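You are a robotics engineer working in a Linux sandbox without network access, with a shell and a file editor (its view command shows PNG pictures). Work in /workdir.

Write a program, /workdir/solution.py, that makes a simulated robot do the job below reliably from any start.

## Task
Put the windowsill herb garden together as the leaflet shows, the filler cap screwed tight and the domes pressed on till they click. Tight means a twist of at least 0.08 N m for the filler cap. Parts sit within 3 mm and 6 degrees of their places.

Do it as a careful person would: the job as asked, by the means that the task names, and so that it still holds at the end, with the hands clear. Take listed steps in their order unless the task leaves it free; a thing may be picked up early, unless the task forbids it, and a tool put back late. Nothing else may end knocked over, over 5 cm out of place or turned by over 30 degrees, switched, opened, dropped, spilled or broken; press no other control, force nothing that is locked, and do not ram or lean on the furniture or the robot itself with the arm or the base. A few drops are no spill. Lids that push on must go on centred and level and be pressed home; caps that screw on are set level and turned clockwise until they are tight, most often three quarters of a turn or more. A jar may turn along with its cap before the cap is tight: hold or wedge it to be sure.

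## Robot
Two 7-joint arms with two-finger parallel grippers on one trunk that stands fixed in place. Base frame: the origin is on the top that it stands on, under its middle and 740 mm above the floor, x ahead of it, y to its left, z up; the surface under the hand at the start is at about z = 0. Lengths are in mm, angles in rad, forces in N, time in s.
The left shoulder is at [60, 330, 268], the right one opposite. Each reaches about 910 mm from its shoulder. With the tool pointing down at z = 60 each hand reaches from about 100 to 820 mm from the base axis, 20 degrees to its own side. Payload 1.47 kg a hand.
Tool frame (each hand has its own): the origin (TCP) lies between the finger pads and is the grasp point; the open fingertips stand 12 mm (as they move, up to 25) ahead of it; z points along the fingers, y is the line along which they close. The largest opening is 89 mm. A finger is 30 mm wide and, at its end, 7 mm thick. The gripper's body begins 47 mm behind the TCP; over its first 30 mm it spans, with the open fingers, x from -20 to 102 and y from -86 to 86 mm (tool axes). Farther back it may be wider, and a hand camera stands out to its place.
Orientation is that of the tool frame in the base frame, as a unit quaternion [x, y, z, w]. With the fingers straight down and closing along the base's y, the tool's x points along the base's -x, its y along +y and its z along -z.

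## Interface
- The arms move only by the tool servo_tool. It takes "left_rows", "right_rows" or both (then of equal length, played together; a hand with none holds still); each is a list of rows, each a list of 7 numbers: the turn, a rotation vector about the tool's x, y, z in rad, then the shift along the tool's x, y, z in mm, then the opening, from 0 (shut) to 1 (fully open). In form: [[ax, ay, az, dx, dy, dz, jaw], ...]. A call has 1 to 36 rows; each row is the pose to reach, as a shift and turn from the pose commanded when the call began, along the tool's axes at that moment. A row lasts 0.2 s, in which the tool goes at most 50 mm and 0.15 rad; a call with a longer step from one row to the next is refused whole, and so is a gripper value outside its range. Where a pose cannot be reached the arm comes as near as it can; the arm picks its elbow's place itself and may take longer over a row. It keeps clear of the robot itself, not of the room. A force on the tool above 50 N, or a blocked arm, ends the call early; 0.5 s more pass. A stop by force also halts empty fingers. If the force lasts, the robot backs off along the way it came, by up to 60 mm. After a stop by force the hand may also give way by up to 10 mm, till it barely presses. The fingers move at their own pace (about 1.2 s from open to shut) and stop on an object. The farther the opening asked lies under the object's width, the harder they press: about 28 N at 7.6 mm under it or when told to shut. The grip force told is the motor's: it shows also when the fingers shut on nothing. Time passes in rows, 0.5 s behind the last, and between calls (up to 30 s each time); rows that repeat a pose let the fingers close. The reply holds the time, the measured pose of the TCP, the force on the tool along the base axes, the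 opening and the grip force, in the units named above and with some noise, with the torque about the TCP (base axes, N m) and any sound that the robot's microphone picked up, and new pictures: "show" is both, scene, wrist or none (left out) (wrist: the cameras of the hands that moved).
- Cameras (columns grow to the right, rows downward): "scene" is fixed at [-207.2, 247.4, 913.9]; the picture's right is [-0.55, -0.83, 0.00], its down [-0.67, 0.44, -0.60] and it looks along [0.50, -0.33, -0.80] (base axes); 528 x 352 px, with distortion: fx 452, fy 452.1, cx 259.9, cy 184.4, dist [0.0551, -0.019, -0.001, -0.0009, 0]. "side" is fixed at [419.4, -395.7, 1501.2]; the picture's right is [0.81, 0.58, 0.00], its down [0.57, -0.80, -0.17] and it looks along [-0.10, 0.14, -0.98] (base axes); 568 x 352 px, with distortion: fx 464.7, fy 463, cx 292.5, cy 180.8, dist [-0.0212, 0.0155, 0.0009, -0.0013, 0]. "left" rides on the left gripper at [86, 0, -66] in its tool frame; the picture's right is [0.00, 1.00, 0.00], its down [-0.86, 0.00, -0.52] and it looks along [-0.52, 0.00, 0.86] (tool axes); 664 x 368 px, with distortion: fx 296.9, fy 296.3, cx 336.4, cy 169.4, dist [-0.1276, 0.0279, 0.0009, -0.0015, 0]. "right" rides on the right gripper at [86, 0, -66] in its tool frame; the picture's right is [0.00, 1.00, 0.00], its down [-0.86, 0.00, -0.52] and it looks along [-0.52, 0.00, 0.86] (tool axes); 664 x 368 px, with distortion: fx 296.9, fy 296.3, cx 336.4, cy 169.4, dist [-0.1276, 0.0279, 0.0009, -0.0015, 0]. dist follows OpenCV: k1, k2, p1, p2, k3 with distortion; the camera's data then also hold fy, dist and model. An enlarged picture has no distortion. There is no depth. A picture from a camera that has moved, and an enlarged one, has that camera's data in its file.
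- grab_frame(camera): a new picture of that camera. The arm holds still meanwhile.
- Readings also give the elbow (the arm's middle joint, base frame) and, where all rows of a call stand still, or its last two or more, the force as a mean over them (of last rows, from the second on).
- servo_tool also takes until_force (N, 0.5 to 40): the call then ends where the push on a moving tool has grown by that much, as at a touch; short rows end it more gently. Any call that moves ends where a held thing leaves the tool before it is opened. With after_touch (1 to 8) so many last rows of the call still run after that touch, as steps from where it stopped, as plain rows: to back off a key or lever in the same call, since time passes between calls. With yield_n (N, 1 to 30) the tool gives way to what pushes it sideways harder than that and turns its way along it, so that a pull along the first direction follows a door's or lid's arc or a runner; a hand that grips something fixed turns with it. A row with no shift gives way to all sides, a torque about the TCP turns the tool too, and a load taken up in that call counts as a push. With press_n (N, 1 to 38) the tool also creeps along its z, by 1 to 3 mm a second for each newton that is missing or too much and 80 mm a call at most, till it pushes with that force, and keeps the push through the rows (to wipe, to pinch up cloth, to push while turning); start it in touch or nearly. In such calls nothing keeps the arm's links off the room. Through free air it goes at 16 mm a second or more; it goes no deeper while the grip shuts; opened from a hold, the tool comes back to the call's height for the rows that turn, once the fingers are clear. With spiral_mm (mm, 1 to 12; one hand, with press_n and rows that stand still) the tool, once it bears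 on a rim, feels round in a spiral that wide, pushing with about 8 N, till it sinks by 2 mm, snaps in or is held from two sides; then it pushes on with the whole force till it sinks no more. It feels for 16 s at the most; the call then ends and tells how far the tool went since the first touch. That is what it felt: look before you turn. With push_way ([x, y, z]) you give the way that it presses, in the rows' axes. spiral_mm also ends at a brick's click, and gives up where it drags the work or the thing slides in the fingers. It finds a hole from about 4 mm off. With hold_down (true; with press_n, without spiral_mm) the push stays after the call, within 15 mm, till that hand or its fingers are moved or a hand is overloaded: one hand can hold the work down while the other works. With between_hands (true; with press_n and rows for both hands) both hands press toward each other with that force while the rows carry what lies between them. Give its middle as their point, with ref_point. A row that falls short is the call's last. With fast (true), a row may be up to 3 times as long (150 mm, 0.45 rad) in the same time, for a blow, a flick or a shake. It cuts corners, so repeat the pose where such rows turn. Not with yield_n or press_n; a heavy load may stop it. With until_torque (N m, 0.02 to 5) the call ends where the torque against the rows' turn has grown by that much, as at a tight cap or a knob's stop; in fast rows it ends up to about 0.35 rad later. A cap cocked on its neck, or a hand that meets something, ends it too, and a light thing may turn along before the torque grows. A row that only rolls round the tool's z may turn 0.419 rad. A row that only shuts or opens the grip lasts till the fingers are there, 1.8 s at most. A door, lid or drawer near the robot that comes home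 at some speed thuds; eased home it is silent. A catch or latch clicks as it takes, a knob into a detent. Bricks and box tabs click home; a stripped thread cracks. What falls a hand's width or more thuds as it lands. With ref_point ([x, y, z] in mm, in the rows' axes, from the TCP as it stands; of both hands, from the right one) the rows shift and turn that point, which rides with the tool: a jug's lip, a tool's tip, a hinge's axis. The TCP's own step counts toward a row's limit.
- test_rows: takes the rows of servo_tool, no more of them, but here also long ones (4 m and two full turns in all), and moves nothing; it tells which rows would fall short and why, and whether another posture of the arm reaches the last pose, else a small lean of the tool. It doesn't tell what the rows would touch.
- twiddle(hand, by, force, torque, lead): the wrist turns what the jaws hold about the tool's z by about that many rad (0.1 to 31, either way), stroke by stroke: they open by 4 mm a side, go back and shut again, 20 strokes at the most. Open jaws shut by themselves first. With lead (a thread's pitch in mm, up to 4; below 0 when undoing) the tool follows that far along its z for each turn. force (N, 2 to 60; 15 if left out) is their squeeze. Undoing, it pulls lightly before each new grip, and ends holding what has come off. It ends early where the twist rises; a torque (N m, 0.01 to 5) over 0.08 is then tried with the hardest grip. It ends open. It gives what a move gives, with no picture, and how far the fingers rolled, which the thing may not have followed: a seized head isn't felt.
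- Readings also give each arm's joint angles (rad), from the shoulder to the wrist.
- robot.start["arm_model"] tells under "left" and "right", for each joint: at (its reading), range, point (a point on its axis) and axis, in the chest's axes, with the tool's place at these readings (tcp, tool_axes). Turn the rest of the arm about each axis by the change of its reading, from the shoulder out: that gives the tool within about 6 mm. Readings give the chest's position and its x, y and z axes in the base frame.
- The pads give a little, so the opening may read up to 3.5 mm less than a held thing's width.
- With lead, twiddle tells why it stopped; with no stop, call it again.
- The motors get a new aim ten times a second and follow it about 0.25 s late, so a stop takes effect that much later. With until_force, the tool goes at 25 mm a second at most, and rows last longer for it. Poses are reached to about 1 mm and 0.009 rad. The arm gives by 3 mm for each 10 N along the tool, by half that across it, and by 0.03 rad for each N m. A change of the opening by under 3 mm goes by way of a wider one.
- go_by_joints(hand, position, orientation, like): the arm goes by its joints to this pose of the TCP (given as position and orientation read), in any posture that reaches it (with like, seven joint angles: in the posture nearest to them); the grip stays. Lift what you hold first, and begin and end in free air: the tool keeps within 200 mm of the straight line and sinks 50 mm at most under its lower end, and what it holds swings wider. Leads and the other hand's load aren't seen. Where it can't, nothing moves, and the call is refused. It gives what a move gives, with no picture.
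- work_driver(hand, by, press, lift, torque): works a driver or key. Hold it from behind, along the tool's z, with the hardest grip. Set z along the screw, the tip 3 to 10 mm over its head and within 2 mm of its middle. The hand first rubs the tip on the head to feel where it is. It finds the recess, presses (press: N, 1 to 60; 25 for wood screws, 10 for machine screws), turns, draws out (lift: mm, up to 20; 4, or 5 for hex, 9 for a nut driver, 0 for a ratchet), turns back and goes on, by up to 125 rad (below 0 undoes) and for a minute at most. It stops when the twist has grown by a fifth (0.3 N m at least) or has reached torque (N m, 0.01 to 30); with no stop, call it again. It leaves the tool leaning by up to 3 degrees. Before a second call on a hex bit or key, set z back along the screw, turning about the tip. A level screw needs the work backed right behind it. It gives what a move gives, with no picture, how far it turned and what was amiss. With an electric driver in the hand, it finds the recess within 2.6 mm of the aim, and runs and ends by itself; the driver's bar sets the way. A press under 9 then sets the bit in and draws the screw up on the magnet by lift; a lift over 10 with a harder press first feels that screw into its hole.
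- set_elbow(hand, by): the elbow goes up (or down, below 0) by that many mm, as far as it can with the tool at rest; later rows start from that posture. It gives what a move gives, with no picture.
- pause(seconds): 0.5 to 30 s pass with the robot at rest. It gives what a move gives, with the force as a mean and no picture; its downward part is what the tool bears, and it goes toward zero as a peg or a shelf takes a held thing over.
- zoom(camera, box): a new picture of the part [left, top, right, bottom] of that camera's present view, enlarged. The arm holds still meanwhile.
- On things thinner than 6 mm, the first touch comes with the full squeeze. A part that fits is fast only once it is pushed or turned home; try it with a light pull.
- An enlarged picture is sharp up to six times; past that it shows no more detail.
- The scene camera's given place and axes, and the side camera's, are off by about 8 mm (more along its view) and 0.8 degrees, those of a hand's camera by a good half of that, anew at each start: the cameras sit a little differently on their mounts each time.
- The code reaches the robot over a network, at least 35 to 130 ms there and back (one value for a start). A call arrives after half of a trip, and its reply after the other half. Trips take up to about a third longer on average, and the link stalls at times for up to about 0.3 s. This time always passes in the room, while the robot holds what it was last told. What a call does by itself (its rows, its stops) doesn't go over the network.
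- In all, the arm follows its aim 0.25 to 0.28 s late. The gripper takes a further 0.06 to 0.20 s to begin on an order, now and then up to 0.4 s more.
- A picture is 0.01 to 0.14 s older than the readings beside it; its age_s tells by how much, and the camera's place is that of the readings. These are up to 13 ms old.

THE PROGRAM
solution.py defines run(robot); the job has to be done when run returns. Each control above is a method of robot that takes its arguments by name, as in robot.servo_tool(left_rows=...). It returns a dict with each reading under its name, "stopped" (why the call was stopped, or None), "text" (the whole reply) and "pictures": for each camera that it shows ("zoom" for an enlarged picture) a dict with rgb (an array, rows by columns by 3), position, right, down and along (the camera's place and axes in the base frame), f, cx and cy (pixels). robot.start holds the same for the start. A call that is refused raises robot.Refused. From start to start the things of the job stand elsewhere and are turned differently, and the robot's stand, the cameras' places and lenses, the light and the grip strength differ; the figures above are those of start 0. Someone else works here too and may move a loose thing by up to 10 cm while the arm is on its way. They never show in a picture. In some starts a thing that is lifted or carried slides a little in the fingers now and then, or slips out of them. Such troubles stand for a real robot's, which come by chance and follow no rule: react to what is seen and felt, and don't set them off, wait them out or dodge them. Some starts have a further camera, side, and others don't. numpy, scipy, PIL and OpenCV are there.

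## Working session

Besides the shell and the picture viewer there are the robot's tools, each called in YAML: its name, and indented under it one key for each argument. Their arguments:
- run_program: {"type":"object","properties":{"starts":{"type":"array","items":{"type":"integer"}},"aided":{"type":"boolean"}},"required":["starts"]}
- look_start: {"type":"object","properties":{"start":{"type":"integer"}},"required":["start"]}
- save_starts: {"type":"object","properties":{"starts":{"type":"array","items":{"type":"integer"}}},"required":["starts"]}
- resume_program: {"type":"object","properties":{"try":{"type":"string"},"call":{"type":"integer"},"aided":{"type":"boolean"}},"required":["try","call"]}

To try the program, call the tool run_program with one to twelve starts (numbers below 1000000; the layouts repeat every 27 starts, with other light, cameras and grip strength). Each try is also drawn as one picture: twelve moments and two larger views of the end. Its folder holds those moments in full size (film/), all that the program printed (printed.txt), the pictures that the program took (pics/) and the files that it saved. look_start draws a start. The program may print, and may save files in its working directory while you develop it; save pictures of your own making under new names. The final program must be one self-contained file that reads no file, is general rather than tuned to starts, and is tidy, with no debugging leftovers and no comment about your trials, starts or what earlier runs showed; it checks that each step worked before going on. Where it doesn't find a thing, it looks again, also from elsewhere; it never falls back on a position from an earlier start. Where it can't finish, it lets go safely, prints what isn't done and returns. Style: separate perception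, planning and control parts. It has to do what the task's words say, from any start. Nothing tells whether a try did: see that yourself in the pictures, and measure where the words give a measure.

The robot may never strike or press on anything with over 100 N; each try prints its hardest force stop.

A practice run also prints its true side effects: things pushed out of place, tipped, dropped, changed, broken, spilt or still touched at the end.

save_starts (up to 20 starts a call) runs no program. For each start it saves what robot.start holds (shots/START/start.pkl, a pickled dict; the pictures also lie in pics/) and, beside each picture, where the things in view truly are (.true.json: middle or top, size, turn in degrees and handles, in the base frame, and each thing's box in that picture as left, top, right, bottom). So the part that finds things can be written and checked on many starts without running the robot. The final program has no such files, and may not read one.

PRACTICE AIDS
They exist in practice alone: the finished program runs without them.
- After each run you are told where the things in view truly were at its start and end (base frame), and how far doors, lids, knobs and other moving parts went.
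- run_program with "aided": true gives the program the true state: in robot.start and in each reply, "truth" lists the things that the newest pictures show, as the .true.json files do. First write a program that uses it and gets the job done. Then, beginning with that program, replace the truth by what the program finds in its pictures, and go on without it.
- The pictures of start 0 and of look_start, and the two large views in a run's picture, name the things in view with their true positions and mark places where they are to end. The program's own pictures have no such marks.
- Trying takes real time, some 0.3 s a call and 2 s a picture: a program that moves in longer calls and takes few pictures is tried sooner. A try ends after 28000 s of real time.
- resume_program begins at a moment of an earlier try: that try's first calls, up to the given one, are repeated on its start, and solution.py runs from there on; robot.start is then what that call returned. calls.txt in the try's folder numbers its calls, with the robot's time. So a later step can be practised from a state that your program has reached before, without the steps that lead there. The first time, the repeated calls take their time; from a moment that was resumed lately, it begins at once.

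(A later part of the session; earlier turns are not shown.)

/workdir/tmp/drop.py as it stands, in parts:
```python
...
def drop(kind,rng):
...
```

run_program:
  starts: [0,1,2,3,4,5,6,7,8,9,10,11]
  aided: true

```text
start 0: the program ran to its end; ended at 653 s after 423 calls; force stops 0; side effects: none; picture: runs/016_start0/film.png
truly, at the start (base frame, mm): garden tank middle [307.0, -192.0, 30.0], turned 96.0 degrees; garden deck middle [450.0, -230.0, 10.0], turned -91.0 degrees; plant basket middle [337.0, 69.0, 25.0], turned -50.0 degrees; seedling plug middle [249.0, 40.0, 33.0], turned 153.0 degrees; plant basket middle [474.0, -32.0, 25.0], turned 167.0 degrees; seedling plug middle [183.0, -137.0, 33.0], turned -44.0 degrees; plant basket middle [170.0, -2.0, 25.0], turned -63.0 degrees; seedling plug middle [260.0, 219.0, 33.0], turned 7.0 degrees; water gauge middle [284.0, -465.0, 46.0], turned -102.0 degrees; lamp post middle [353.0, -480.0, 90.0], turned -102.0 degrees; lamp bar middle [324.0, -657.0, 13.0], turned 163.0 degrees; filler cap middle [472.0, -486.0, 8.0], turned 115.0 degrees; dome middle [550.0, 74.0, 18.0], turned -12.0 degrees; dome middle [109.0, 94.0, 18.0], turned -134.0 degrees; dome middle [332.0, 238.0, 18.0], turned -48.0 degrees; post holder middle [318.0, -472.0, 17.0], turned -102.0 degrees
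truly, at the end (base frame, mm): garden tank middle [307.0, -192.0, 30.0], turned 96.0 degrees; garden deck middle [450.0, -230.0, 10.0], turned -91.0 degrees; plant basket middle [342.0, 59.0, 25.0], turned -47.0 degrees; seedling plug middle [249.0, 40.0, 33.0], turned 153.0 degrees; plant basket middle [474.0, -32.0, 25.0], turned 167.0 degrees; seedling plug middle [183.0, -137.0, 33.0], turned -44.0 degrees; plant basket middle [135.0, -45.0, 25.0], turned -56.0 degrees; seedling plug middle [445.0, 176.0, 33.0], turned 19.0 degrees; water gauge middle [284.0, -467.0, 46.0], turned 82.0 degrees; lamp post middle [352.0, -480.0, 90.0], turned -102.0 degrees; lamp bar middle [324.0, -657.0, 13.0], turned 163.0 degrees; filler cap middle [255.0, -358.0, 19.0], turned 22.0 degrees; dome middle [550.0, 74.0, 18.0], turned -12.0 degrees; dome middle [326.0, 109.0, 18.0], turned -11.0 degrees; dome middle [332.0, 238.0, 18.0], turned -48.0 degrees
DROP dome 180[([325.0, 112.0, 19.0], 176)] no way 180[([324.0, 111.0, 19.0], 178)] no way 180[([324.0, 110.0, 18.0], 180)] no way 179[([324.0, 110.0, 18.0], 180)] no way 179[([325.0, 110.0, 18.0], 180)] no way 179[([326.0, 109.0, 18.0], 180)] no way [229]
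SB the basket isn't where it was [256]
DROP plug 86[([203.0, 49.0, 16.0], 86)] 0[([445.0, 176.0, 33.0], 0)] [334]
DROP filler cap 92[([255.0, -358.0, 19.0], 90)] noplan [365]
DROP water gauge 87[([241.0, 158.0, 9.0], 90)] 0[([284.0, -467.0, 46.0], 0)] [417]

start 1: the program ran to its end; ended at 325 s after 206 calls; force stops 0; side effects: none; picture: runs/016_start1/film.png
truly, at the start (base frame, mm): garden tank middle [311.0, 152.0, 30.0], turned 93.0 degrees; garden deck middle [450.0, 104.0, 10.0], turned -89.0 degrees; plant basket middle [172.0, 96.0, 25.0], turned 56.0 degrees; seedling plug middle [453.0, 311.0, 33.0], turned -12.0 degrees; plant basket middle [303.0, 366.0, 25.0], turned -85.0 degrees; seedling plug middle [103.0, 458.0, 33.0], turned 35.0 degrees; plant basket middle [392.0, 611.0, 25.0], turned -11.0 degrees; seedling plug middle [283.0, 481.0, 33.0], turned -147.0 degrees; water gauge middle [224.0, -109.0, 46.0], turned -112.0 degrees; lamp post middle [289.0, -136.0, 90.0], turned -112.0 degrees; lamp bar middle [288.0, -295.0, 13.0], turned 155.0 degrees; filler cap middle [118.0, 24.0, 8.0], turned 83.0 degrees; dome middle [380.0, 363.0, 18.0], turned 179.0 degrees; dome middle [483.0, 471.0, 18.0], turned 25.0 degrees; dome middle [235.0, 557.0, 18.0], turned -107.0 degrees; garden leaflet middle [616.0, 114.0, 133.0], turned -89.0 degrees
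truly, at the end (base frame, mm): garden tank middle [311.0, 152.0, 30.0], turned 93.0 degrees; garden deck middle [450.0, 104.0, 10.0], turned -89.0 degrees; plant basket middle [172.0, 96.0, 25.0], turned 56.0 degrees; seedling plug middle [453.0, 311.0, 33.0], turned -12.0 degrees; plant basket middle [363.0, 442.0, 25.0], turned -77.0 degrees; seedling plug middle [103.0, 458.0, 33.0], turned 35.0 degrees; plant basket middle [392.0, 611.0, 25.0], turned -11.0 degrees; seedling plug middle [199.0, 384.0, 33.0], turned -121.0 degrees; water gauge middle [514.0, -336.0, 9.0], turned -62.0 degrees; lamp post middle [430.0, -86.0, 7.0], turned 108.0 degrees; lamp bar middle [288.0, -295.0, 13.0], turned 155.0 degrees; filler cap middle [50.0, 169.0, 8.0], turned -31.0 degrees; dome middle [380.0, 363.0, 18.0], turned 179.0 degrees; dome middle [483.0, 471.0, 18.0], turned 25.0 degrees; dome middle [235.0, 557.0, 18.0], turned -107.0 degrees; door panel middle [268.0, 730.0, 72.0], turned -90.0 degrees
SB the basket isn't where it was [41]
DROP plug 86[([190.0, 395.0, 16.0], 86)] 86[([445.0, -174.0, 16.0], 86)] 0[([199.0, 384.0, 33.0], 0)] [131]
DROP filler cap 0[([50.0, 169.0, 8.0], 180)] [160]
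DROP water gauge 87[([514.0, -336.0, 9.0], 90)] noplan [182]
DROP lamp post 90[([430.0, -86.0, 7.0], 90)] noplan [204]

start 2: the program ran to its end; ended at 456 s after 321 calls; force stops 0; side effects: none; picture: runs/016_start2/film.png
truly, at the start (base frame, mm): garden tank middle [250.0, -256.0, 30.0], turned -113.0 degrees; garden deck middle [439.0, -275.0, 10.0], turned -87.0 degrees; plant basket middle [265.0, 62.0, 25.0], turned 49.0 degrees; seedling plug middle [339.0, -14.0, 33.0], turned 165.0 degrees; plant basket middle [238.0, 169.0, 25.0], turned 119.0 degrees; seedling plug middle [455.0, 30.0, 33.0], turned -131.0 degrees; plant basket middle [108.0, 17.0, 25.0], turned -113.0 degrees; seedling plug middle [435.0, 205.0, 33.0], turned -13.0 degrees; water gauge middle [308.0, -480.0, 46.0], turned -101.0 degrees; lamp post middle [376.0, -493.0, 90.0], turned -101.0 degrees; lamp bar middle [252.0, -715.0, 13.0], turned -147.0 degrees; filler cap middle [78.0, -484.0, 8.0], turned 124.0 degrees; dome middle [524.0, -42.0, 18.0], turned 11.0 degrees; dome middle [529.0, 71.0, 18.0], turned -126.0 degrees; dome middle [247.0, -31.0, 18.0], turned 122.0 degrees; garden leaflet middle [616.0, -342.0, 133.0], turned -88.0 degrees
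truly, at the end (base frame, mm): garden tank middle [250.0, -256.0, 30.0], turned -113.0 degrees; garden deck middle [439.0, -275.0, 10.0], turned -87.0 degrees; plant basket middle [265.0, 62.0, 25.0], turned 49.0 degrees; seedling plug middle [447.0, 1.0, 33.0], turned 152.0 degrees; plant basket middle [238.0, 169.0, 25.0], turned 119.0 degrees; seedling plug middle [411.0, 71.0, 33.0], turned -117.0 degrees; plant basket middle [108.0, 17.0, 25.0], turned -113.0 degrees; seedling plug middle [435.0, 205.0, 33.0], turned -13.0 degrees; water gauge middle [308.0, -482.0, 46.0], turned 170.0 degrees; lamp post middle [377.0, -495.0, 90.0], turned 170.0 degrees; lamp bar middle [252.0, -715.0, 13.0], turned -147.0 degrees; filler cap middle [292.0, 110.0, 8.0], turned 52.0 degrees; dome middle [524.0, -42.0, 18.0], turned 11.0 degrees; dome middle [473.0, -55.0, 18.0], turned -119.0 degrees; dome middle [199.0, -34.0, 18.0], turned 104.0 degrees; knob stile middle [206.0, 630.0, 20.0], turned -91.0 degrees
DROP plug 0[([452.0, -32.0, 33.0], 0)] [56]
DROP filler cap 0[([292.0, 110.0, 8.0], 180)] [91]
DROP water gauge 87[([378.0, 90.0, 9.0], 90)] 0[([308.0, -482.0, 46.0], 0)] [142]
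DROP lamp post 90[([355.0, -44.0, 7.0], 90)] 90[([355.0, -44.0, 7.0], 90)] 90[([355.0, -44.0, 7.0], 90)] 90[([355.0, -44.0, 7.0], 90)] 90[([355.0, -44.0, 7.0], 90)] 0[([377.0, -495.0, 90.0], 0)] [293]
DROP dome 0[([473.0, -55.0, 18.0], 0)] [319]

start 3: the program ran to its end; ended at 288 s after 167 calls; force stops 0; side effects: none; picture: runs/016_start3/film.png
truly, at the start (base frame, mm): garden tank middle [216.0, -207.0, 30.0], turned -90.0 degrees; garden deck middle [354.0, -159.0, 10.0], turned -91.0 degrees; plant basket middle [139.0, 68.0, 25.0], turned 98.0 degrees; seedling plug middle [196.0, 4.0, 33.0], turned 4.0 degrees; plant basket middle [164.0, 187.0, 25.0], turned -125.0 degrees; seedling plug middle [243.0, 90.0, 33.0], turned -141.0 degrees; plant basket middle [58.0, 230.0, 25.0], turned 48.0 degrees; seedling plug middle [257.0, 2.0, 33.0], turned -54.0 degrees; water gauge middle [289.0, -426.0, 46.0], turned -79.0 degrees; lamp post middle [357.0, -412.0, 90.0], turned -79.0 degrees; lamp bar middle [225.0, -568.0, 13.0], turned 172.0 degrees; filler cap middle [93.0, -180.0, 8.0], turned 50.0 degrees; dome middle [362.0, 84.0, 18.0], turned 178.0 degrees; dome middle [76.0, -93.0, 18.0], turned 65.0 degrees; dome middle [327.0, 250.0, 18.0], turned 9.0 degrees; garden leaflet middle [516.0, -157.0, 133.0], turned -91.0 degrees
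truly, at the end (base frame, mm): garden tank middle [216.0, -207.0, 30.0], turned -90.0 degrees; garden deck middle [354.0, -159.0, 10.0], turned -91.0 degrees; plant basket middle [375.0, 420.0, 25.0], turned 129.0 degrees; seedling plug middle [196.0, 4.0, 33.0], turned 4.0 degrees; plant basket middle [164.0, 187.0, 25.0], turned -125.0 degrees; seedling plug middle [241.0, 90.0, 33.0], turned -140.0 degrees; plant basket middle [58.0, 230.0, 25.0], turned 48.0 degrees; seedling plug middle [241.0, 0.0, 33.0], turned -53.0 degrees; water gauge middle [461.0, -393.0, 9.0], turned -34.0 degrees; lamp post middle [358.0, -411.0, 90.0], turned 101.0 degrees; lamp bar middle [225.0, -568.0, 13.0], turned 172.0 degrees; filler cap middle [93.0, -180.0, 8.0], turned 50.0 degrees; dome middle [362.0, 84.0, 18.0], turned 178.0 degrees; dome middle [451.0, 358.0, 18.0], turned 119.0 degrees; dome middle [327.0, 250.0, 18.0], turned 9.0 degrees; knob stile middle [106.0, 730.0, 20.0], turned -91.0 degrees
NOCARRY filler cap [29]
DROP water gauge 87[([461.0, -393.0, 9.0], 85)] noplan [54]
DROP lamp post 90[([263.0, 86.0, 7.0], 90)] 0[([358.0, -411.0, 90.0], 0)] [104]
DROP dome 0[([451.0, 358.0, 18.0], 0)] [136]
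DROP basket 0[([375.0, 420.0, 25.0], 0)] [164]

start 4: the program ran to its end; ended at 839 s after 566 calls; force stops 0; side effects: none; picture: runs/016_start4/film.png
truly, at the start (base frame, mm): garden tank middle [293.0, -345.0, 30.0], turned -88.0 degrees; garden deck middle [456.0, -338.0, 10.0], turned -94.0 degrees; plant basket middle [194.0, -134.0, 25.0], turned -79.0 degrees; seedling plug middle [175.0, -302.0, 33.0], turned -134.0 degrees; plant basket middle [241.0, -38.0, 25.0], turned 157.0 degrees; seedling plug middle [504.0, 126.0, 33.0], turned 126.0 degrees; plant basket middle [337.0, 124.0, 25.0], turned 78.0 degrees; seedling plug middle [429.0, -132.0, 33.0], turned 81.0 degrees; water gauge middle [322.0, -558.0, 46.0], turned -99.0 degrees; lamp post middle [391.0, -569.0, 90.0], turned -99.0 degrees; lamp bar middle [263.0, -754.0, 13.0], turned 28.0 degrees; filler cap middle [177.0, -540.0, 8.0], turned 83.0 degrees; dome middle [235.0, 69.0, 18.0], turned -178.0 degrees; dome middle [461.0, 28.0, 18.0], turned 51.0 degrees; dome middle [436.0, -52.0, 18.0], turned 103.0 degrees; post holder middle [356.0, -563.0, 17.0], turned -99.0 degrees
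truly, at the end (base frame, mm): garden tank middle [293.0, -345.0, 30.0], turned -88.0 degrees; garden deck middle [456.0, -338.0, 10.0], turned -94.0 degrees; plant basket middle [561.0, 222.0, 25.0], turned -162.0 degrees; seedling plug middle [175.0, -302.0, 33.0], turned -134.0 degrees; plant basket middle [241.0, -38.0, 25.0], turned 157.0 degrees; seedling plug middle [504.0, 126.0, 33.0], turned 126.0 degrees; plant basket middle [337.0, 124.0, 25.0], turned 77.0 degrees; seedling plug middle [375.0, 35.0, 33.0], turned 61.0 degrees; water gauge middle [449.0, -211.0, 14.0], turned -4.0 degrees; lamp post middle [391.0, -569.0, 90.0], turned 172.0 degrees; lamp bar middle [263.0, -754.0, 13.0], turned 28.0 degrees; filler cap middle [177.0, -540.0, 8.0], turned 83.0 degrees; dome middle [235.0, 69.0, 18.0], turned -178.0 degrees; dome middle [461.0, 145.0, 18.0], turned 128.0 degrees; dome middle [436.0, -52.0, 18.0], turned 103.0 degrees; end rail middle [255.0, 870.0, 83.0], turned -90.0 degrees
DROP water gauge lost [86]
DROP lamp post 90[([447.0, 2.0, 7.0], 90)] 0[([391.0, -569.0, 90.0], 180)] [137]
DROP dome 180[([461.0, 144.0, 18.0], 180)] no way 180[([461.0, 144.0, 18.0], 180)] the fingers don't get down to the dome 180[([461.0, 144.0, 18.0], 180)] no way 180[([461.0, 145.0, 18.0], 180)] the dome isn't where it was 180[([461.0, 145.0, 18.0], 180)] no way 180[([461.0, 145.0, 18.0], 180)] the fingers don't get down to the dome [307]
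DROP basket 180[([560.0, 226.0, 25.0], 180)] no way 180[([559.0, 226.0, 25.0], 180)] no way 180[([560.0, 226.0, 25.0], 180)] no way 180[([560.0, 225.0, 25.0], 180)] no way 180[] no way 180[([561.0, 222.0, 25.0], 180)] no way [492]
DROP plug 86[([318.0, -86.0, 16.0], 86)] 0[([375.0, 35.0, 33.0], 0)] [564]

start 5: the program ran to its end; ended at 500 s after 325 calls; force stops 0; side effects: none; picture: runs/016_start5/film.png
truly, at the start (base frame, mm): garden tank middle [304.0, -80.0, 30.0], turned -90.0 degrees; garden deck middle [451.0, -99.0, 10.0], turned -95.0 degrees; plant basket middle [366.0, 178.0, 25.0], turned 125.0 degrees; seedling plug middle [191.0, -32.0, 33.0], turned -75.0 degrees; plant basket middle [123.0, -109.0, 25.0], turned -173.0 degrees; seedling plug middle [106.0, -17.0, 33.0], turned 53.0 degrees; plant basket middle [246.0, 394.0, 25.0], turned 93.0 degrees; seedling plug middle [513.0, 325.0, 33.0], turned 9.0 degrees; water gauge middle [338.0, -306.0, 46.0], turned -99.0 degrees; lamp post middle [408.0, -316.0, 90.0], turned -99.0 degrees; lamp bar middle [305.0, -466.0, 13.0], turned -172.0 degrees; filler cap middle [55.0, -209.0, 8.0], turned -117.0 degrees; dome middle [450.0, 215.0, 18.0], turned -112.0 degrees; dome middle [274.0, 310.0, 18.0], turned -118.0 degrees; dome middle [169.0, 107.0, 18.0], turned 61.0 degrees; garden leaflet middle [624.0, -80.0, 133.0], turned -90.0 degrees
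truly, at the end (base frame, mm): garden tank middle [304.0, -80.0, 30.0], turned -90.0 degrees; garden deck middle [451.0, -99.0, 10.0], turned -95.0 degrees; plant basket middle [366.0, 178.0, 25.0], turned 125.0 degrees; seedling plug middle [271.0, 140.0, 33.0], turned -30.0 degrees; plant basket middle [199.0, 210.0, 25.0], turned -57.0 degrees; seedling plug middle [106.0, -17.0, 33.0], turned 53.0 degrees; plant basket middle [246.0, 394.0, 25.0], turned 93.0 degrees; seedling plug middle [344.0, 250.0, 33.0], turned 10.0 degrees; water gauge middle [338.0, -306.0, 46.0], turned -98.0 degrees; lamp post middle [200.0, -244.0, 85.0], turned -90.0 degrees; lamp bar middle [306.0, -466.0, 13.0], turned -172.0 degrees; filler cap middle [55.0, -209.0, 8.0], turned -117.0 degrees; dome middle [444.0, 377.0, 18.0], turned -70.0 degrees; dome middle [274.0, 310.0, 18.0], turned -118.0 degrees; dome middle [169.0, 107.0, 18.0], turned 61.0 degrees; door panel middle [268.0, 530.0, 72.0], turned -90.0 degrees
DROP lamp post 90[([200.0, -244.0, 85.0], 0)] 90[([200.0, -244.0, 85.0], 0)] noplan [75]
DROP dome 0[([444.0, 377.0, 18.0], 0)] [102]
DROP basket 180[([269.0, -534.0, 25.0], 180)] no way 180[] 77[([204.0, -326.0, 22.0], 76)] 77[([201.0, 211.0, 22.0], 76)] 77[([445.0, 244.0, 22.0], 76)] 0[([199.0, 210.0, 25.0], 0)] [299]
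DROP plug 0[([344.0, 250.0, 33.0], 0)] [323]
NOCARRY filler cap [323]

start 6: the program ran to its end; ended at 565 s after 332 calls; force stops 0; side effects: none; picture: runs/016_start6/film.png
truly, at the start (base frame, mm): garden tank middle [189.0, -167.0, 30.0], turned -179.0 degrees; garden deck middle [450.0, -80.0, 10.0], turned -91.0 degrees; plant basket middle [320.0, 232.0, 25.0], turned -23.0 degrees; seedling plug middle [400.0, 161.0, 33.0], turned 4.0 degrees; plant basket middle [172.0, 408.0, 25.0], turned 40.0 degrees; seedling plug middle [393.0, 247.0, 33.0], turned 144.0 degrees; plant basket middle [319.0, 373.0, 25.0], turned -38.0 degrees; seedling plug middle [188.0, 107.0, 33.0], turned 45.0 degrees; water gauge middle [379.0, -317.0, 46.0], turned -84.0 degrees; lamp post middle [448.0, -310.0, 90.0], turned -84.0 degrees; lamp bar middle [333.0, -455.0, 13.0], turned -174.0 degrees; filler cap middle [201.0, -349.0, 8.0], turned 44.0 degrees; dome middle [84.0, 106.0, 18.0], turned 55.0 degrees; dome middle [266.0, 131.0, 18.0], turned -5.0 degrees; dome middle [361.0, -13.0, 18.0], turned -92.0 degrees; garden leaflet middle [615.0, -88.0, 133.0], turned -88.0 degrees
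truly, at the end (base frame, mm): garden tank middle [189.0, -167.0, 30.0], turned -179.0 degrees; garden deck middle [450.0, -80.0, 10.0], turned -91.0 degrees; plant basket middle [162.0, -53.0, 22.0], turned -76.0 degrees; seedling plug middle [400.0, 161.0, 33.0], turned 4.0 degrees; plant basket middle [172.0, 408.0, 25.0], turned 40.0 degrees; seedling plug middle [307.0, 0.0, 33.0], turned 83.0 degrees; plant basket middle [319.0, 373.0, 25.0], turned -38.0 degrees; seedling plug middle [237.0, 222.0, 33.0], turned 31.0 degrees; water gauge middle [378.0, -317.0, 46.0], turned -125.0 degrees; lamp post middle [448.0, -310.0, 90.0], turned -84.0 degrees; lamp bar middle [333.0, -455.0, 13.0], turned -174.0 degrees; filler cap middle [340.0, 70.0, 8.0], turned 163.0 degrees; dome middle [84.0, 106.0, 18.0], turned 55.0 degrees; dome middle [266.0, 131.0, 18.0], turned -5.0 degrees; dome middle [229.0, 336.0, 18.0], turned 66.0 degrees; knob stile middle [206.0, 830.0, 20.0], turned -91.0 degrees
DROP dome 180[([229.0, 336.0, 18.0], 180)] the dome isn't where it was 180[([229.0, 336.0, 18.0], 180)] the dome isn't where it was 180[([229.0, 336.0, 18.0], 180)] the dome isn't where it was 180[([229.0, 336.0, 18.0], 180)] the dome isn't where it was 180[([229.0, 336.0, 18.0], 180)] the dome isn't where it was 180[([229.0, 336.0, 18.0], 180)] the dome isn't where it was [127]
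DROP basket 77[([162.0, -53.0, 22.0], 76)] noplan [156]
SB the plug isn't in the fingers [177]
DROP filler cap 92[([376.0, 227.0, 19.0], 90)] 92[([376.0, 227.0, 19.0], 90)] 0[([340.0, 70.0, 8.0], 0)] [263]
DROP water gauge 87[([214.0, 10.0, 9.0], 90)] 0[([378.0, -317.0, 46.0], 0)] [324]

start 7: the program ran to its end; ended at 748 s after 450 calls; force stops 0; side effects: none; picture: runs/016_start7/film.png
truly, at the start (base frame, mm): garden tank middle [305.0, -173.0, 30.0], turned -87.0 degrees; garden deck middle [454.0, -159.0, 10.0], turned -87.0 degrees; plant basket middle [140.0, -130.0, 25.0], turned -24.0 degrees; seedling plug middle [297.0, 88.0, 33.0], turned 34.0 degrees; plant basket middle [103.0, -40.0, 25.0], turned 166.0 degrees; seedling plug middle [192.0, -3.0, 33.0], turned 96.0 degrees; plant basket middle [112.0, 148.0, 25.0], turned -114.0 degrees; seedling plug middle [517.0, 95.0, 33.0], turned -90.0 degrees; water gauge middle [363.0, -381.0, 46.0], turned -108.0 degrees; lamp post middle [430.0, -403.0, 90.0], turned -108.0 degrees; lamp bar middle [418.0, -611.0, 13.0], turned 135.0 degrees; filler cap middle [156.0, -372.0, 8.0], turned -127.0 degrees; dome middle [161.0, -275.0, 18.0], turned -13.0 degrees; dome middle [384.0, 78.0, 18.0], turned -130.0 degrees; dome middle [401.0, 208.0, 18.0], turned 157.0 degrees; garden leaflet middle [624.0, -180.0, 133.0], turned -90.0 degrees
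truly, at the end (base frame, mm): garden tank middle [305.0, -176.0, 30.0], turned -87.0 degrees; garden deck middle [454.0, -159.0, 10.0], turned -87.0 degrees; plant basket middle [235.0, 210.0, 25.0], turned 48.0 degrees; seedling plug middle [200.0, 105.0, 33.0], turned -95.0 degrees; plant basket middle [103.0, -40.0, 25.0], turned 166.0 degrees; seedling plug middle [192.0, -3.0, 33.0], turned 96.0 degrees; plant basket middle [112.0, 148.0, 25.0], turned -114.0 degrees; seedling plug middle [517.0, 95.0, 33.0], turned -90.0 degrees; water gauge middle [221.0, -267.0, 9.0], turned 18.0 degrees; lamp post middle [430.0, -404.0, 90.0], turned -109.0 degrees; lamp bar middle [418.0, -611.0, 13.0], turned 135.0 degrees; filler cap middle [156.0, -372.0, 8.0], turned -127.0 degrees; dome middle [165.0, -265.0, 18.0], turned -14.0 degrees; dome middle [384.0, 78.0, 18.0], turned -130.0 degrees; dome middle [411.0, 201.0, 18.0], turned 161.0 degrees; knob stile middle [206.0, 730.0, 20.0], turned -91.0 degrees
DROP basket 76[([379.0, 267.0, 22.0], 76)] 0[([235.0, 210.0, 25.0], 0)] [79]
DROP plug 86[([278.0, 9.0, 16.0], 86)] the fingers don't get down to the plug 86[([278.0, 9.0, 16.0], 86)] 86[([305.0, 140.0, 16.0], 86)] 0[([200.0, 105.0, 33.0], 0)] [188]
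NOCARRY filler cap [188]
DROP water gauge 87[([197.0, -275.0, 9.0], 90)] noplan [215]
DROP lamp post 90[([184.0, -324.0, 7.0], 90)] the lamp post doesn't come down to its place 90[([181.0, -321.0, 7.0], 90)] the lamp post doesn't come down to its place 90[([183.0, -324.0, 7.0], 90)] the lamp post doesn't come down to its place 90[([184.0, -326.0, 7.0], 90)] the lamp post doesn't come down to its place 91[([186.0, -328.0, 7.0], 90)] 0[([430.0, -404.0, 90.0], 180)] [444]

start 8: the program ran to its end; ended at 465 s after 304 calls; force stops 0; side effects: none; picture: runs/016_start8/film.png
truly, at the start (base frame, mm): garden tank middle [249.0, -307.0, 30.0], turned -91.0 degrees; garden deck middle [401.0, -322.0, 10.0], turned -89.0 degrees; plant basket middle [189.0, 160.0, 25.0], turned 60.0 degrees; seedling plug middle [357.0, 135.0, 33.0], turned 126.0 degrees; plant basket middle [53.0, -111.0, 25.0], turned 143.0 degrees; seedling plug middle [218.0, -94.0, 33.0], turned -69.0 degrees; plant basket middle [191.0, 30.0, 25.0], turned -169.0 degrees; seedling plug middle [151.0, -101.0, 33.0], turned 75.0 degrees; water gauge middle [261.0, -530.0, 46.0], turned -105.0 degrees; lamp post middle [329.0, -548.0, 90.0], turned -105.0 degrees; lamp bar middle [308.0, -754.0, 13.0], turned -126.0 degrees; filler cap middle [134.0, -204.0, 8.0], turned 116.0 degrees; dome middle [431.0, 64.0, 18.0], turned -120.0 degrees; dome middle [299.0, 18.0, 18.0], turned -81.0 degrees; dome middle [405.0, -118.0, 18.0], turned 20.0 degrees; garden leaflet middle [574.0, -330.0, 133.0], turned -90.0 degrees
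truly, at the end (base frame, mm): garden tank middle [249.0, -307.0, 30.0], turned -91.0 degrees; garden deck middle [401.0, -322.0, 10.0], turned -89.0 degrees; plant basket middle [189.0, 160.0, 25.0], turned 60.0 degrees; seedling plug middle [410.0, 251.0, 33.0], turned 173.0 degrees; plant basket middle [53.0, -111.0, 25.0], turned 143.0 degrees; seedling plug middle [218.0, -94.0, 33.0], turned -69.0 degrees; plant basket middle [191.0, 30.0, 25.0], turned -169.0 degrees; seedling plug middle [151.0, -101.0, 33.0], turned 75.0 degrees; water gauge middle [260.0, -529.0, 46.0], turned 142.0 degrees; lamp post middle [328.0, -546.0, 90.0], turned -105.0 degrees; lamp bar middle [308.0, -754.0, 13.0], turned -126.0 degrees; filler cap middle [328.0, -155.0, 8.0], turned 133.0 degrees; dome middle [331.0, -18.0, 18.0], turned -101.0 degrees; dome middle [339.0, 104.0, 18.0], turned -111.0 degrees; dome middle [382.0, -41.0, 18.0], turned 36.0 degrees; knob stile middle [156.0, 580.0, 20.0], turned -91.0 degrees
DROP plug 0[([410.0, 251.0, 33.0], 0)] [55]
DROP filler cap 0[([346.0, -122.0, 8.0], 0)] [84]
DROP water gauge 87[([437.0, 160.0, 9.0], 90)] 0[([261.0, -530.0, 46.0], 0)] [146]
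DROP lamp post 90[([301.0, -70.0, 7.0], 90)] the lamp post isn't in the fingers 90[([301.0, -70.0, 7.0], 90)] 90[([301.0, -70.0, 7.0], 90)] 90[([301.0, -70.0, 7.0], 90)] 0[([328.0, -546.0, 90.0], 180)] [276]
DROP dome 0[([382.0, -41.0, 18.0], 0)] [300]

start 9: the program ran to its end; ended at 499 s after 338 calls; force stops 0; side effects: none; picture: runs/016_start9/film.png
truly, at the start (base frame, mm): garden tank middle [131.0, -150.0, 30.0], turned -2.0 degrees; garden deck middle [413.0, -87.0, 10.0], turned -82.0 degrees; plant basket middle [256.0, 167.0, 25.0], turned -112.0 degrees; seedling plug middle [258.0, 392.0, 33.0], turned 58.0 degrees; plant basket middle [220.0, 277.0, 25.0], turned -105.0 degrees; seedling plug middle [345.0, 118.0, 33.0], turned 35.0 degrees; plant basket middle [247.0, 42.0, 25.0], turned -149.0 degrees; seedling plug middle [355.0, 203.0, 33.0], turned 118.0 degrees; water gauge middle [383.0, -291.0, 46.0], turned -86.0 degrees; lamp post middle [452.0, -286.0, 90.0], turned -86.0 degrees; lamp bar middle [310.0, -446.0, 13.0], turned 2.0 degrees; filler cap middle [247.0, -290.0, 8.0], turned 19.0 degrees; dome middle [311.0, 270.0, 18.0], turned 9.0 degrees; dome middle [463.0, 152.0, 18.0], turned -90.0 degrees; dome middle [591.0, 209.0, 18.0], turned 12.0 degrees; garden leaflet middle [624.0, -80.0, 133.0], turned -90.0 degrees
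truly, at the end (base frame, mm): garden tank middle [131.0, -150.0, 30.0], turned -2.0 degrees; garden deck middle [413.0, -87.0, 10.0], turned -82.0 degrees; plant basket middle [256.0, 167.0, 25.0], turned -112.0 degrees; seedling plug middle [201.0, 70.0, 33.0], turned 57.0 degrees; plant basket middle [220.0, 277.0, 25.0], turned -105.0 degrees; seedling plug middle [306.0, -34.0, 33.0], turned -10.0 degrees; plant basket middle [410.0, 315.0, 25.0], turned -114.0 degrees; seedling plug middle [355.0, 203.0, 33.0], turned 118.0 degrees; water gauge middle [382.0, -292.0, 46.0], turned 134.0 degrees; lamp post middle [461.0, -340.0, 32.0], turned -86.0 degrees; lamp bar middle [310.0, -446.0, 13.0], turned 2.0 degrees; filler cap middle [197.0, -384.0, 8.0], turned 37.0 degrees; dome middle [270.0, -315.0, 18.0], turned -95.0 degrees; dome middle [306.0, 105.0, 18.0], turned -119.0 degrees; dome middle [591.0, 209.0, 18.0], turned 12.0 degrees; knob stile middle [206.0, 830.0, 20.0], turned -91.0 degrees
DROP filler cap 0[([197.0, -384.0, 8.0], 0)] [57]
DROP water gauge 87[([406.0, 120.0, 9.0], 90)] 87[([406.0, 120.0, 9.0], 90)] 87[([406.0, 120.0, 9.0], 90)] the water gauge isn't where it was 0[([383.0, -292.0, 46.0], 0)] [173]
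DROP lamp post lost [230]
DROP dome 0[([270.0, -315.0, 18.0], 0)] [257]
DROP basket 77[([273.0, 425.0, 22.0], 76)] 77[([273.0, 425.0, 22.0], 76)] 0[([410.0, 315.0, 25.0], 0)] [336]

start 10: the program ran to its end; ended at 594 s after 383 calls; force stops 0; side effects: none; picture: runs/016_start10/film.png
truly, at the start (base frame, mm): garden tank middle [123.0, -607.0, 30.0], turned 0.0 degrees; garden deck middle [447.0, -472.0, 10.0], turned -88.0 degrees; plant basket middle [185.0, 0.0, 25.0], turned -89.0 degrees; seedling plug middle [298.0, -96.0, 33.0], turned -114.0 degrees; plant basket middle [291.0, -476.0, 25.0], turned 91.0 degrees; seedling plug middle [491.0, -27.0, 33.0], turned 152.0 degrees; plant basket middle [81.0, -127.0, 25.0], turned 96.0 degrees; seedling plug middle [285.0, -228.0, 33.0], turned 16.0 degrees; water gauge middle [346.0, -727.0, 46.0], turned -79.0 degrees; lamp post middle [415.0, -714.0, 90.0], turned -79.0 degrees; lamp bar middle [379.0, -827.0, 13.0], turned -180.0 degrees; filler cap middle [331.0, -595.0, 8.0], turned 5.0 degrees; dome middle [142.0, -487.0, 18.0], turned 13.0 degrees; dome middle [161.0, -405.0, 18.0], turned -30.0 degrees; dome middle [461.0, -226.0, 18.0], turned -84.0 degrees; door panel middle [362.0, 130.0, 72.0], turned -90.0 degrees
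truly, at the end (base frame, mm): 
DROP water gauge 87[([325.0, -184.0, 9.0], 90)] 0[([346.0, -730.0, 46.0], 3)] [81]
DROP lamp post 90[([350.0, -159.0, 7.0], 90)] 0[([412.0, -714.0, 90.0], 0)] [133]
DROP dome 0[([334.0, 5.0, 18.0], 0)] [153]
DROP basket 180[([343.0, -114.0, 25.0], 180)] no way 180[] no way 180[([343.0, -114.0, 25.0], 180)] no way 180[] no way 180[([343.0, -113.0, 25.0], 180)] no way 180[([343.0, -113.0, 25.0], 180)] no way [342]
DROP plug 0[] [381]

start 11: the program ran to its end; ended at 620 s after 377 calls; force stops 0; side effects: none; picture: runs/016_start11/film.png
truly, at the start (base frame, mm): garden tank middle [304.0, -180.0, 30.0], turned -90.0 degrees; garden deck middle [443.0, -142.0, 10.0], turned -85.0 degrees; plant basket middle [178.0, -195.0, 25.0], turned -6.0 degrees; seedling plug middle [48.0, 136.0, 33.0], turned -83.0 degrees; plant basket middle [246.0, 64.0, 25.0], turned -151.0 degrees; seedling plug middle [63.0, -106.0, 33.0], turned -12.0 degrees; plant basket middle [178.0, 278.0, 25.0], turned 18.0 degrees; seedling plug middle [130.0, -62.0, 33.0], turned 112.0 degrees; water gauge middle [396.0, -405.0, 46.0], turned -105.0 degrees; lamp post middle [464.0, -423.0, 90.0], turned -105.0 degrees; lamp bar middle [207.0, -516.0, 13.0], turned 11.0 degrees; filler cap middle [173.0, -280.0, 8.0], turned 56.0 degrees; dome middle [338.0, 290.0, 18.0], turned 137.0 degrees; dome middle [427.0, 51.0, 18.0], turned -88.0 degrees; dome middle [435.0, 131.0, 18.0], turned 93.0 degrees; garden leaflet middle [619.0, -134.0, 133.0], turned -91.0 degrees
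truly, at the end (base frame, mm): garden tank middle [304.0, -180.0, 30.0], turned -90.0 degrees; garden deck middle [443.0, -142.0, 10.0], turned -85.0 degrees; plant basket middle [304.0, 175.0, 25.0], turned 3.0 degrees; seedling plug middle [48.0, 136.0, 33.0], turned -83.0 degrees; plant basket middle [445.0, 210.0, 25.0], turned -125.0 degrees; seedling plug middle [63.0, -106.0, 33.0], turned -12.0 degrees; plant basket middle [178.0, 278.0, 25.0], turned 18.0 degrees; seedling plug middle [269.0, 101.0, 33.0], turned 177.0 degrees; water gauge middle [396.0, -405.0, 46.0], turned -105.0 degrees; lamp post middle [163.0, -176.0, 7.0], turned -22.0 degrees; lamp bar middle [207.0, -516.0, 13.0], turned 11.0 degrees; filler cap middle [175.0, -291.0, 8.0], turned 54.0 degrees; dome middle [338.0, 290.0, 18.0], turned 137.0 degrees; dome middle [427.0, 51.0, 18.0], turned -88.0 degrees; dome middle [283.0, 35.0, 18.0], turned -36.0 degrees; knob stile middle [206.0, 730.0, 20.0], turned -91.0 degrees
DROP lamp post 90[([163.0, -176.0, 7.0], 90)] 90[([163.0, -176.0, 7.0], 90)] noplan [77]
DROP dome 180[([283.0, 27.0, 18.0], 180)] no way 180[([282.0, 29.0, 18.0], 180)] no way 180[([285.0, 32.0, 18.0], 180)] the dome isn't where it was 180[([285.0, 32.0, 18.0], 180)] no way 180[([286.0, 33.0, 18.0], 180)] no way 180[([286.0, 34.0, 18.0], 180)] no way [278]
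DROP basket 75[([289.0, -382.0, 22.0], 76)] 0[([445.0, 210.0, 25.0], 0)] [343]
DROP plug 0[([269.0, 101.0, 33.0], 0)] [375]
NOCARRY filler cap [375]
```

```bash
cd /workdir
sed -n '/^== search_for dome/,$p' runs/016_start0/trace.txt | cut -c1-250 | head -60; grep -h REFUSED runs/016_start*/trace.txt | cut -c1-130 | sed 's/\[.*//' | sort | uniq -c | sort -rn | head
```

```text
== search_for dome
51 go_by r 97.8 [373.1, 127.1, 338.3] F [-0.3, -0.2, 0.3] T [0.02, -0.03, 0.01] gap 88.3 dq0.06  
52 pic right search_for dome
53 go_by r 99.4 [373.2, 6.2, 337.1] F [-0.2, -0.9, 0.5] T [-0.02, -0.01, -0.03] gap 88.3 dq0.04  
54 pic right search_for dome
   > again lost=False dome 0.86/95 err [-0.9  1.6 -1.5] tilt 180.0/176 BIG
== pick dome
55 servo l 111.5 [99.5, 749.4, 378.0] F [-0.7, -0.3, 0.0] T [-0.01, -0.01, -0.01] gap 68.0 rows1 [0.0, 0.0, 0.0, 0.0, 0.0, 0.0, 0.76]  
56 go_by r 113.6 [474.2, -485.7, 353.0] F [0.1, -1.4, -0.1] T [0.0, 0.02, -0.01] gap 88.3 dq0.01  
57 go_by r 115.7 [98.9, -750.3, 378.3] F [-1.1, -0.4, -0.1] T [0.01, -0.03, -0.04] gap 88.3 dq0.01  
58 go_by l 118.7 [431.7, 478.5, 381.5] F [-0.3, -0.4, -0.8] T [0.01, -0.02, 0.02] gap 68.0 dq0.17  
59 go_by l 121.8 [326.4, 106.1, 146.0] F [-0.4, -0.2, 0.9] T [0.01, -0.01, 0.04] gap 68.0 dq0.00  
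60 test l None ['every row is in reach']
61 pic left pick dome
   > locate dome 0.51/43 err [-0.8  2.2 -1.5] tilt 180.0/176 BIG
62 servo l 123.2 [326.6, 105.6, 70.5] F [0.2, 0.0, 0.0] T [0.01, -0.01, -0.01] gap 68.0 rows3 [-0.0, -0.0, 0.0, 41.12, 0.15, 61.35, 0.76]  
63 pic left pick dome
   > locate dome 0.83/24 err [-1.6  2.3 -1.5] tilt 180.0/176 BIG
64 servo l 124.4 [324.6, 106.8, 67.1] F [0.0, 1.1, -1.0] T [-0.01, -0.01, -0.02] gap 68.0 rows2 [-0.0, -0.0, 0.0, 1.21, 0.81, 4.45, 0.76]  
65 servo l 125.4 [325.3, 107.8, 66.2] F [0.6, 0.0, 0.7] T [0.01, -0.02, -0.02] gap 68.0 rows2 [-0.0, -0.0, 0.0, 0.68, -0.81, 0.69, 0.76]  
66 servo l 127.6 [325.4, 107.2, 36.2] F [0.3, 0.2, 0.1] T [0.03, 0.0, -0.02] gap 68.0 rows8 [-0.0, -0.0, 0.0, 17.91, 0.15, 24.51, 0.76] {'until_force': 5} 
67 servo l 129.5 [325.4, 107.2, 36.5] F [0.5, -0.5, 0.0] T [-0.01, 0.02, -0.01] gap 50.4 rows1 [0.0, 0.0, 0.0, 0.0, 0.0, 0.0, 0.0]  
68 servo l 131.0 [325.6, 107.4, 71.9] F [0.3, -0.1, -0.4] T [0.0, 0.01, -0.01] gap 50.4 rows4 [-0.0, 0.0, 0.0, -19.89, 0.12, -28.8, 0.0]  
69 servo l 132.2 [323.8, 107.8, 145.7] F [0.5, 0.2, -0.1] T [-0.01, 0.0, -0.04] gap 50.4 rows3 [-0.0, 0.0, 0.0, -41.98, 0.49, -61.06, 0.0]  
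70 pic left pick dome
   > held d[-0.1 -0.  -0.1] p-0.1 dome 0.34/50 err [-0.2  1.9 -1.1] tilt 179.8/177 BIG
71 go_by l 133.3 [325.9, 107.4, 147.0] F [-0.2, 0.7, 0.4] T [0.05, 0.01, -0.01] gap 50.4 dq0.03  
72 test l None ['every row is in reach']
== set_down 
73 pic left set_down 
   > held d[-0.1 -0.  -0. ] p-0.0 dome 0.40/50 err [-1.1  1.5 -0.8] tilt 179.8/177 BIG
74 servo l 135.0 [324.7, 107.7, 53.2] F [0.0, -0.1, 0.3] T [-0.01, 0.0, -0.03] gap 50.4 rows4 [0.0, -0.0, -0.0, 52.62, 0.15, 76.39, 0.0]  
75 pic left set_down 
   > held d[-0.1 -0.  -0.2] p-0.1 dome 0.44/25 err [-0.3  1.9 -0.3] tilt 179.7/177 BIG
76 servo l 136.2 [325.4, 106.0, 40.2] F [0.0, -0.1, -0.8] T [-0.02, 0.01, -0.02] gap 50.4 rows2 [-0.0, 0.0, 0.0, 8.12, -0.56, 10.41, 0.0]  
77 servo l 137.2 [326.4, 108.5, 39.8] F [-0.1, -1.0, 0.7] T [-0.01, 0.01, 0.01] gap 50.4 rows2 [0.0, 0.0, 0.0, -0.81, -0.32, 0.78, 0.0]  
78 servo l 138.2 [325.1, 107.5, 40.6] F [-0.1, -0.4, -0.1] T [0.0, 0.02, 0.01] gap 50.4 rows2 [-0.0, 0.0, 0.0, 0.73, 1.3, -0.77, 0.0]  
79 servo l 139.2 [325.5, 106.4, 40.4] F [1.5, 0.7, 0.4] T [0.05, 0.0, -0.02] gap 50.4 rows2 [-0.0, -0.01, 0.0, 0.67, -0.22, 0.25, 0.0]  
80 servo l 140.6 [325.5, 106.1, 36.6] F [0.1, -0.1, 0.1] T [-0.01, -0.03, -0.03] gap 50.4 rows5 [0.01, -0.0, -0.0, 3.56, -0.18, 6.51, 0.0] {'until_force': 3} ["stopped in row 4 (left hand): the force on the tool changed by as much as was asked; the c
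81 servo l 141.8 [325.5, 106.2, 36.6] F [-0.8, -0.2, -1.0] T [0.01, 0.01, -0.05] gap 60.1 rows1 [0.0, 0.0, 0.0, 0.0, 0.0, 0.0, 0.69]  
82 servo l 143.3 [325.6, 106.0, 71.0] F [0.1, -0.4, 0.8] T [0.01, 0.02, 0.02] gap 60.1 rows4 [0.0, 0.0, 0.0, -19.97, 0.09, -28.74, 0.69]  
83 servo l 144.5 [323.2, 104.9, 145.6] F [0.2, 0.0, 0.3] T [-0.01, -0.01, -0.01] gap 60.1 rows3 [-0.0, -0.0, -0.0, -43.43, 0.18, -62.37, 0.69]  
== search_for dome
84 servo l 145.8 [323.2, 104.9, 145.4] F [0.1, -0.4, 0.3] T [-0.03, -0.01, -0.01] gap 88.3 rows1 [0.0, 0.0, 0.0, 0.0, 0.0, 0.0, 1.0]  
85 go_by l 148.1 [283.5, 212.7, 337.9] F [-0.1, -0.1, -0.2] T [0.0, -0.03, 0.0] gap 88.3 dq0.01  
86 pic left search_for dome
87 go_by l 149.9 [298.9, 89.6, 338.5] F [0.4, -0.6, 0.2] T [0.04, -0.01, 0.0] gap 88.3 dq0.02  
88 pic left search_for dome
   > again lost=False dome 0.90/97 err [-0.6  1.6 -0.9] tilt 179.8/178 BIG
== pick dome
89 servo l 163.0 [298.9, 89.5, 338.4] F [-0.3, -0.7, -0.2] T [0.03, 0.0, -0.03] gap 68.0 rows1 [0.0, 0.0, 0.0, 0.0, 0.0, 0.0, 0.76]  
90 go_by l 165.3 [325.9, 105.1, 146.8] F [-0.3, 0.1, -0.9] T [0.03, -0.02, 0.0] gap 68.0 dq0.04  
91 test l None ['every row is in reach']
92 pic left pick dome
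   > locate dome 0.69/42 err [-0.7  0.8 -0.9] tilt 179.8/178
93 servo l 166.7 [325.7, 104.6, 73.5] F [-0.3, -0.7, 0.6] T [-0.03, -0.02, 0.04] gap 68.0 rows3 [0.0, -0.0, -0.0, 42.36, 0.92, 60.63, 0.76]  
94 pic left pick dome
   > locate dome 0.96/25 err [-0.5  0.8 -0.9] tilt 179.8/178
95 servo l 167.8 [324.2, 103.9, 66.1] F [0.9, -0.1, 0.3] T [0.05, -0.01, 0.0] gap 68.0 rows2 [-0.0, 0.0, 0.0, 3.98, 0.36, 5.34, 0.76]  
96 servo l 168.8 [326.3, 104.4, 67.3] F [-0.7, 0.4, -0.5] T [0.02, 0.03, -0.04] gap 68.0 rows2 [-0.0, -0.0, 0.0, -0.45, -1.31, -0.58, 0.76]  
     18 REFUSED go_by_joints it found no way there; nothing moved 
```

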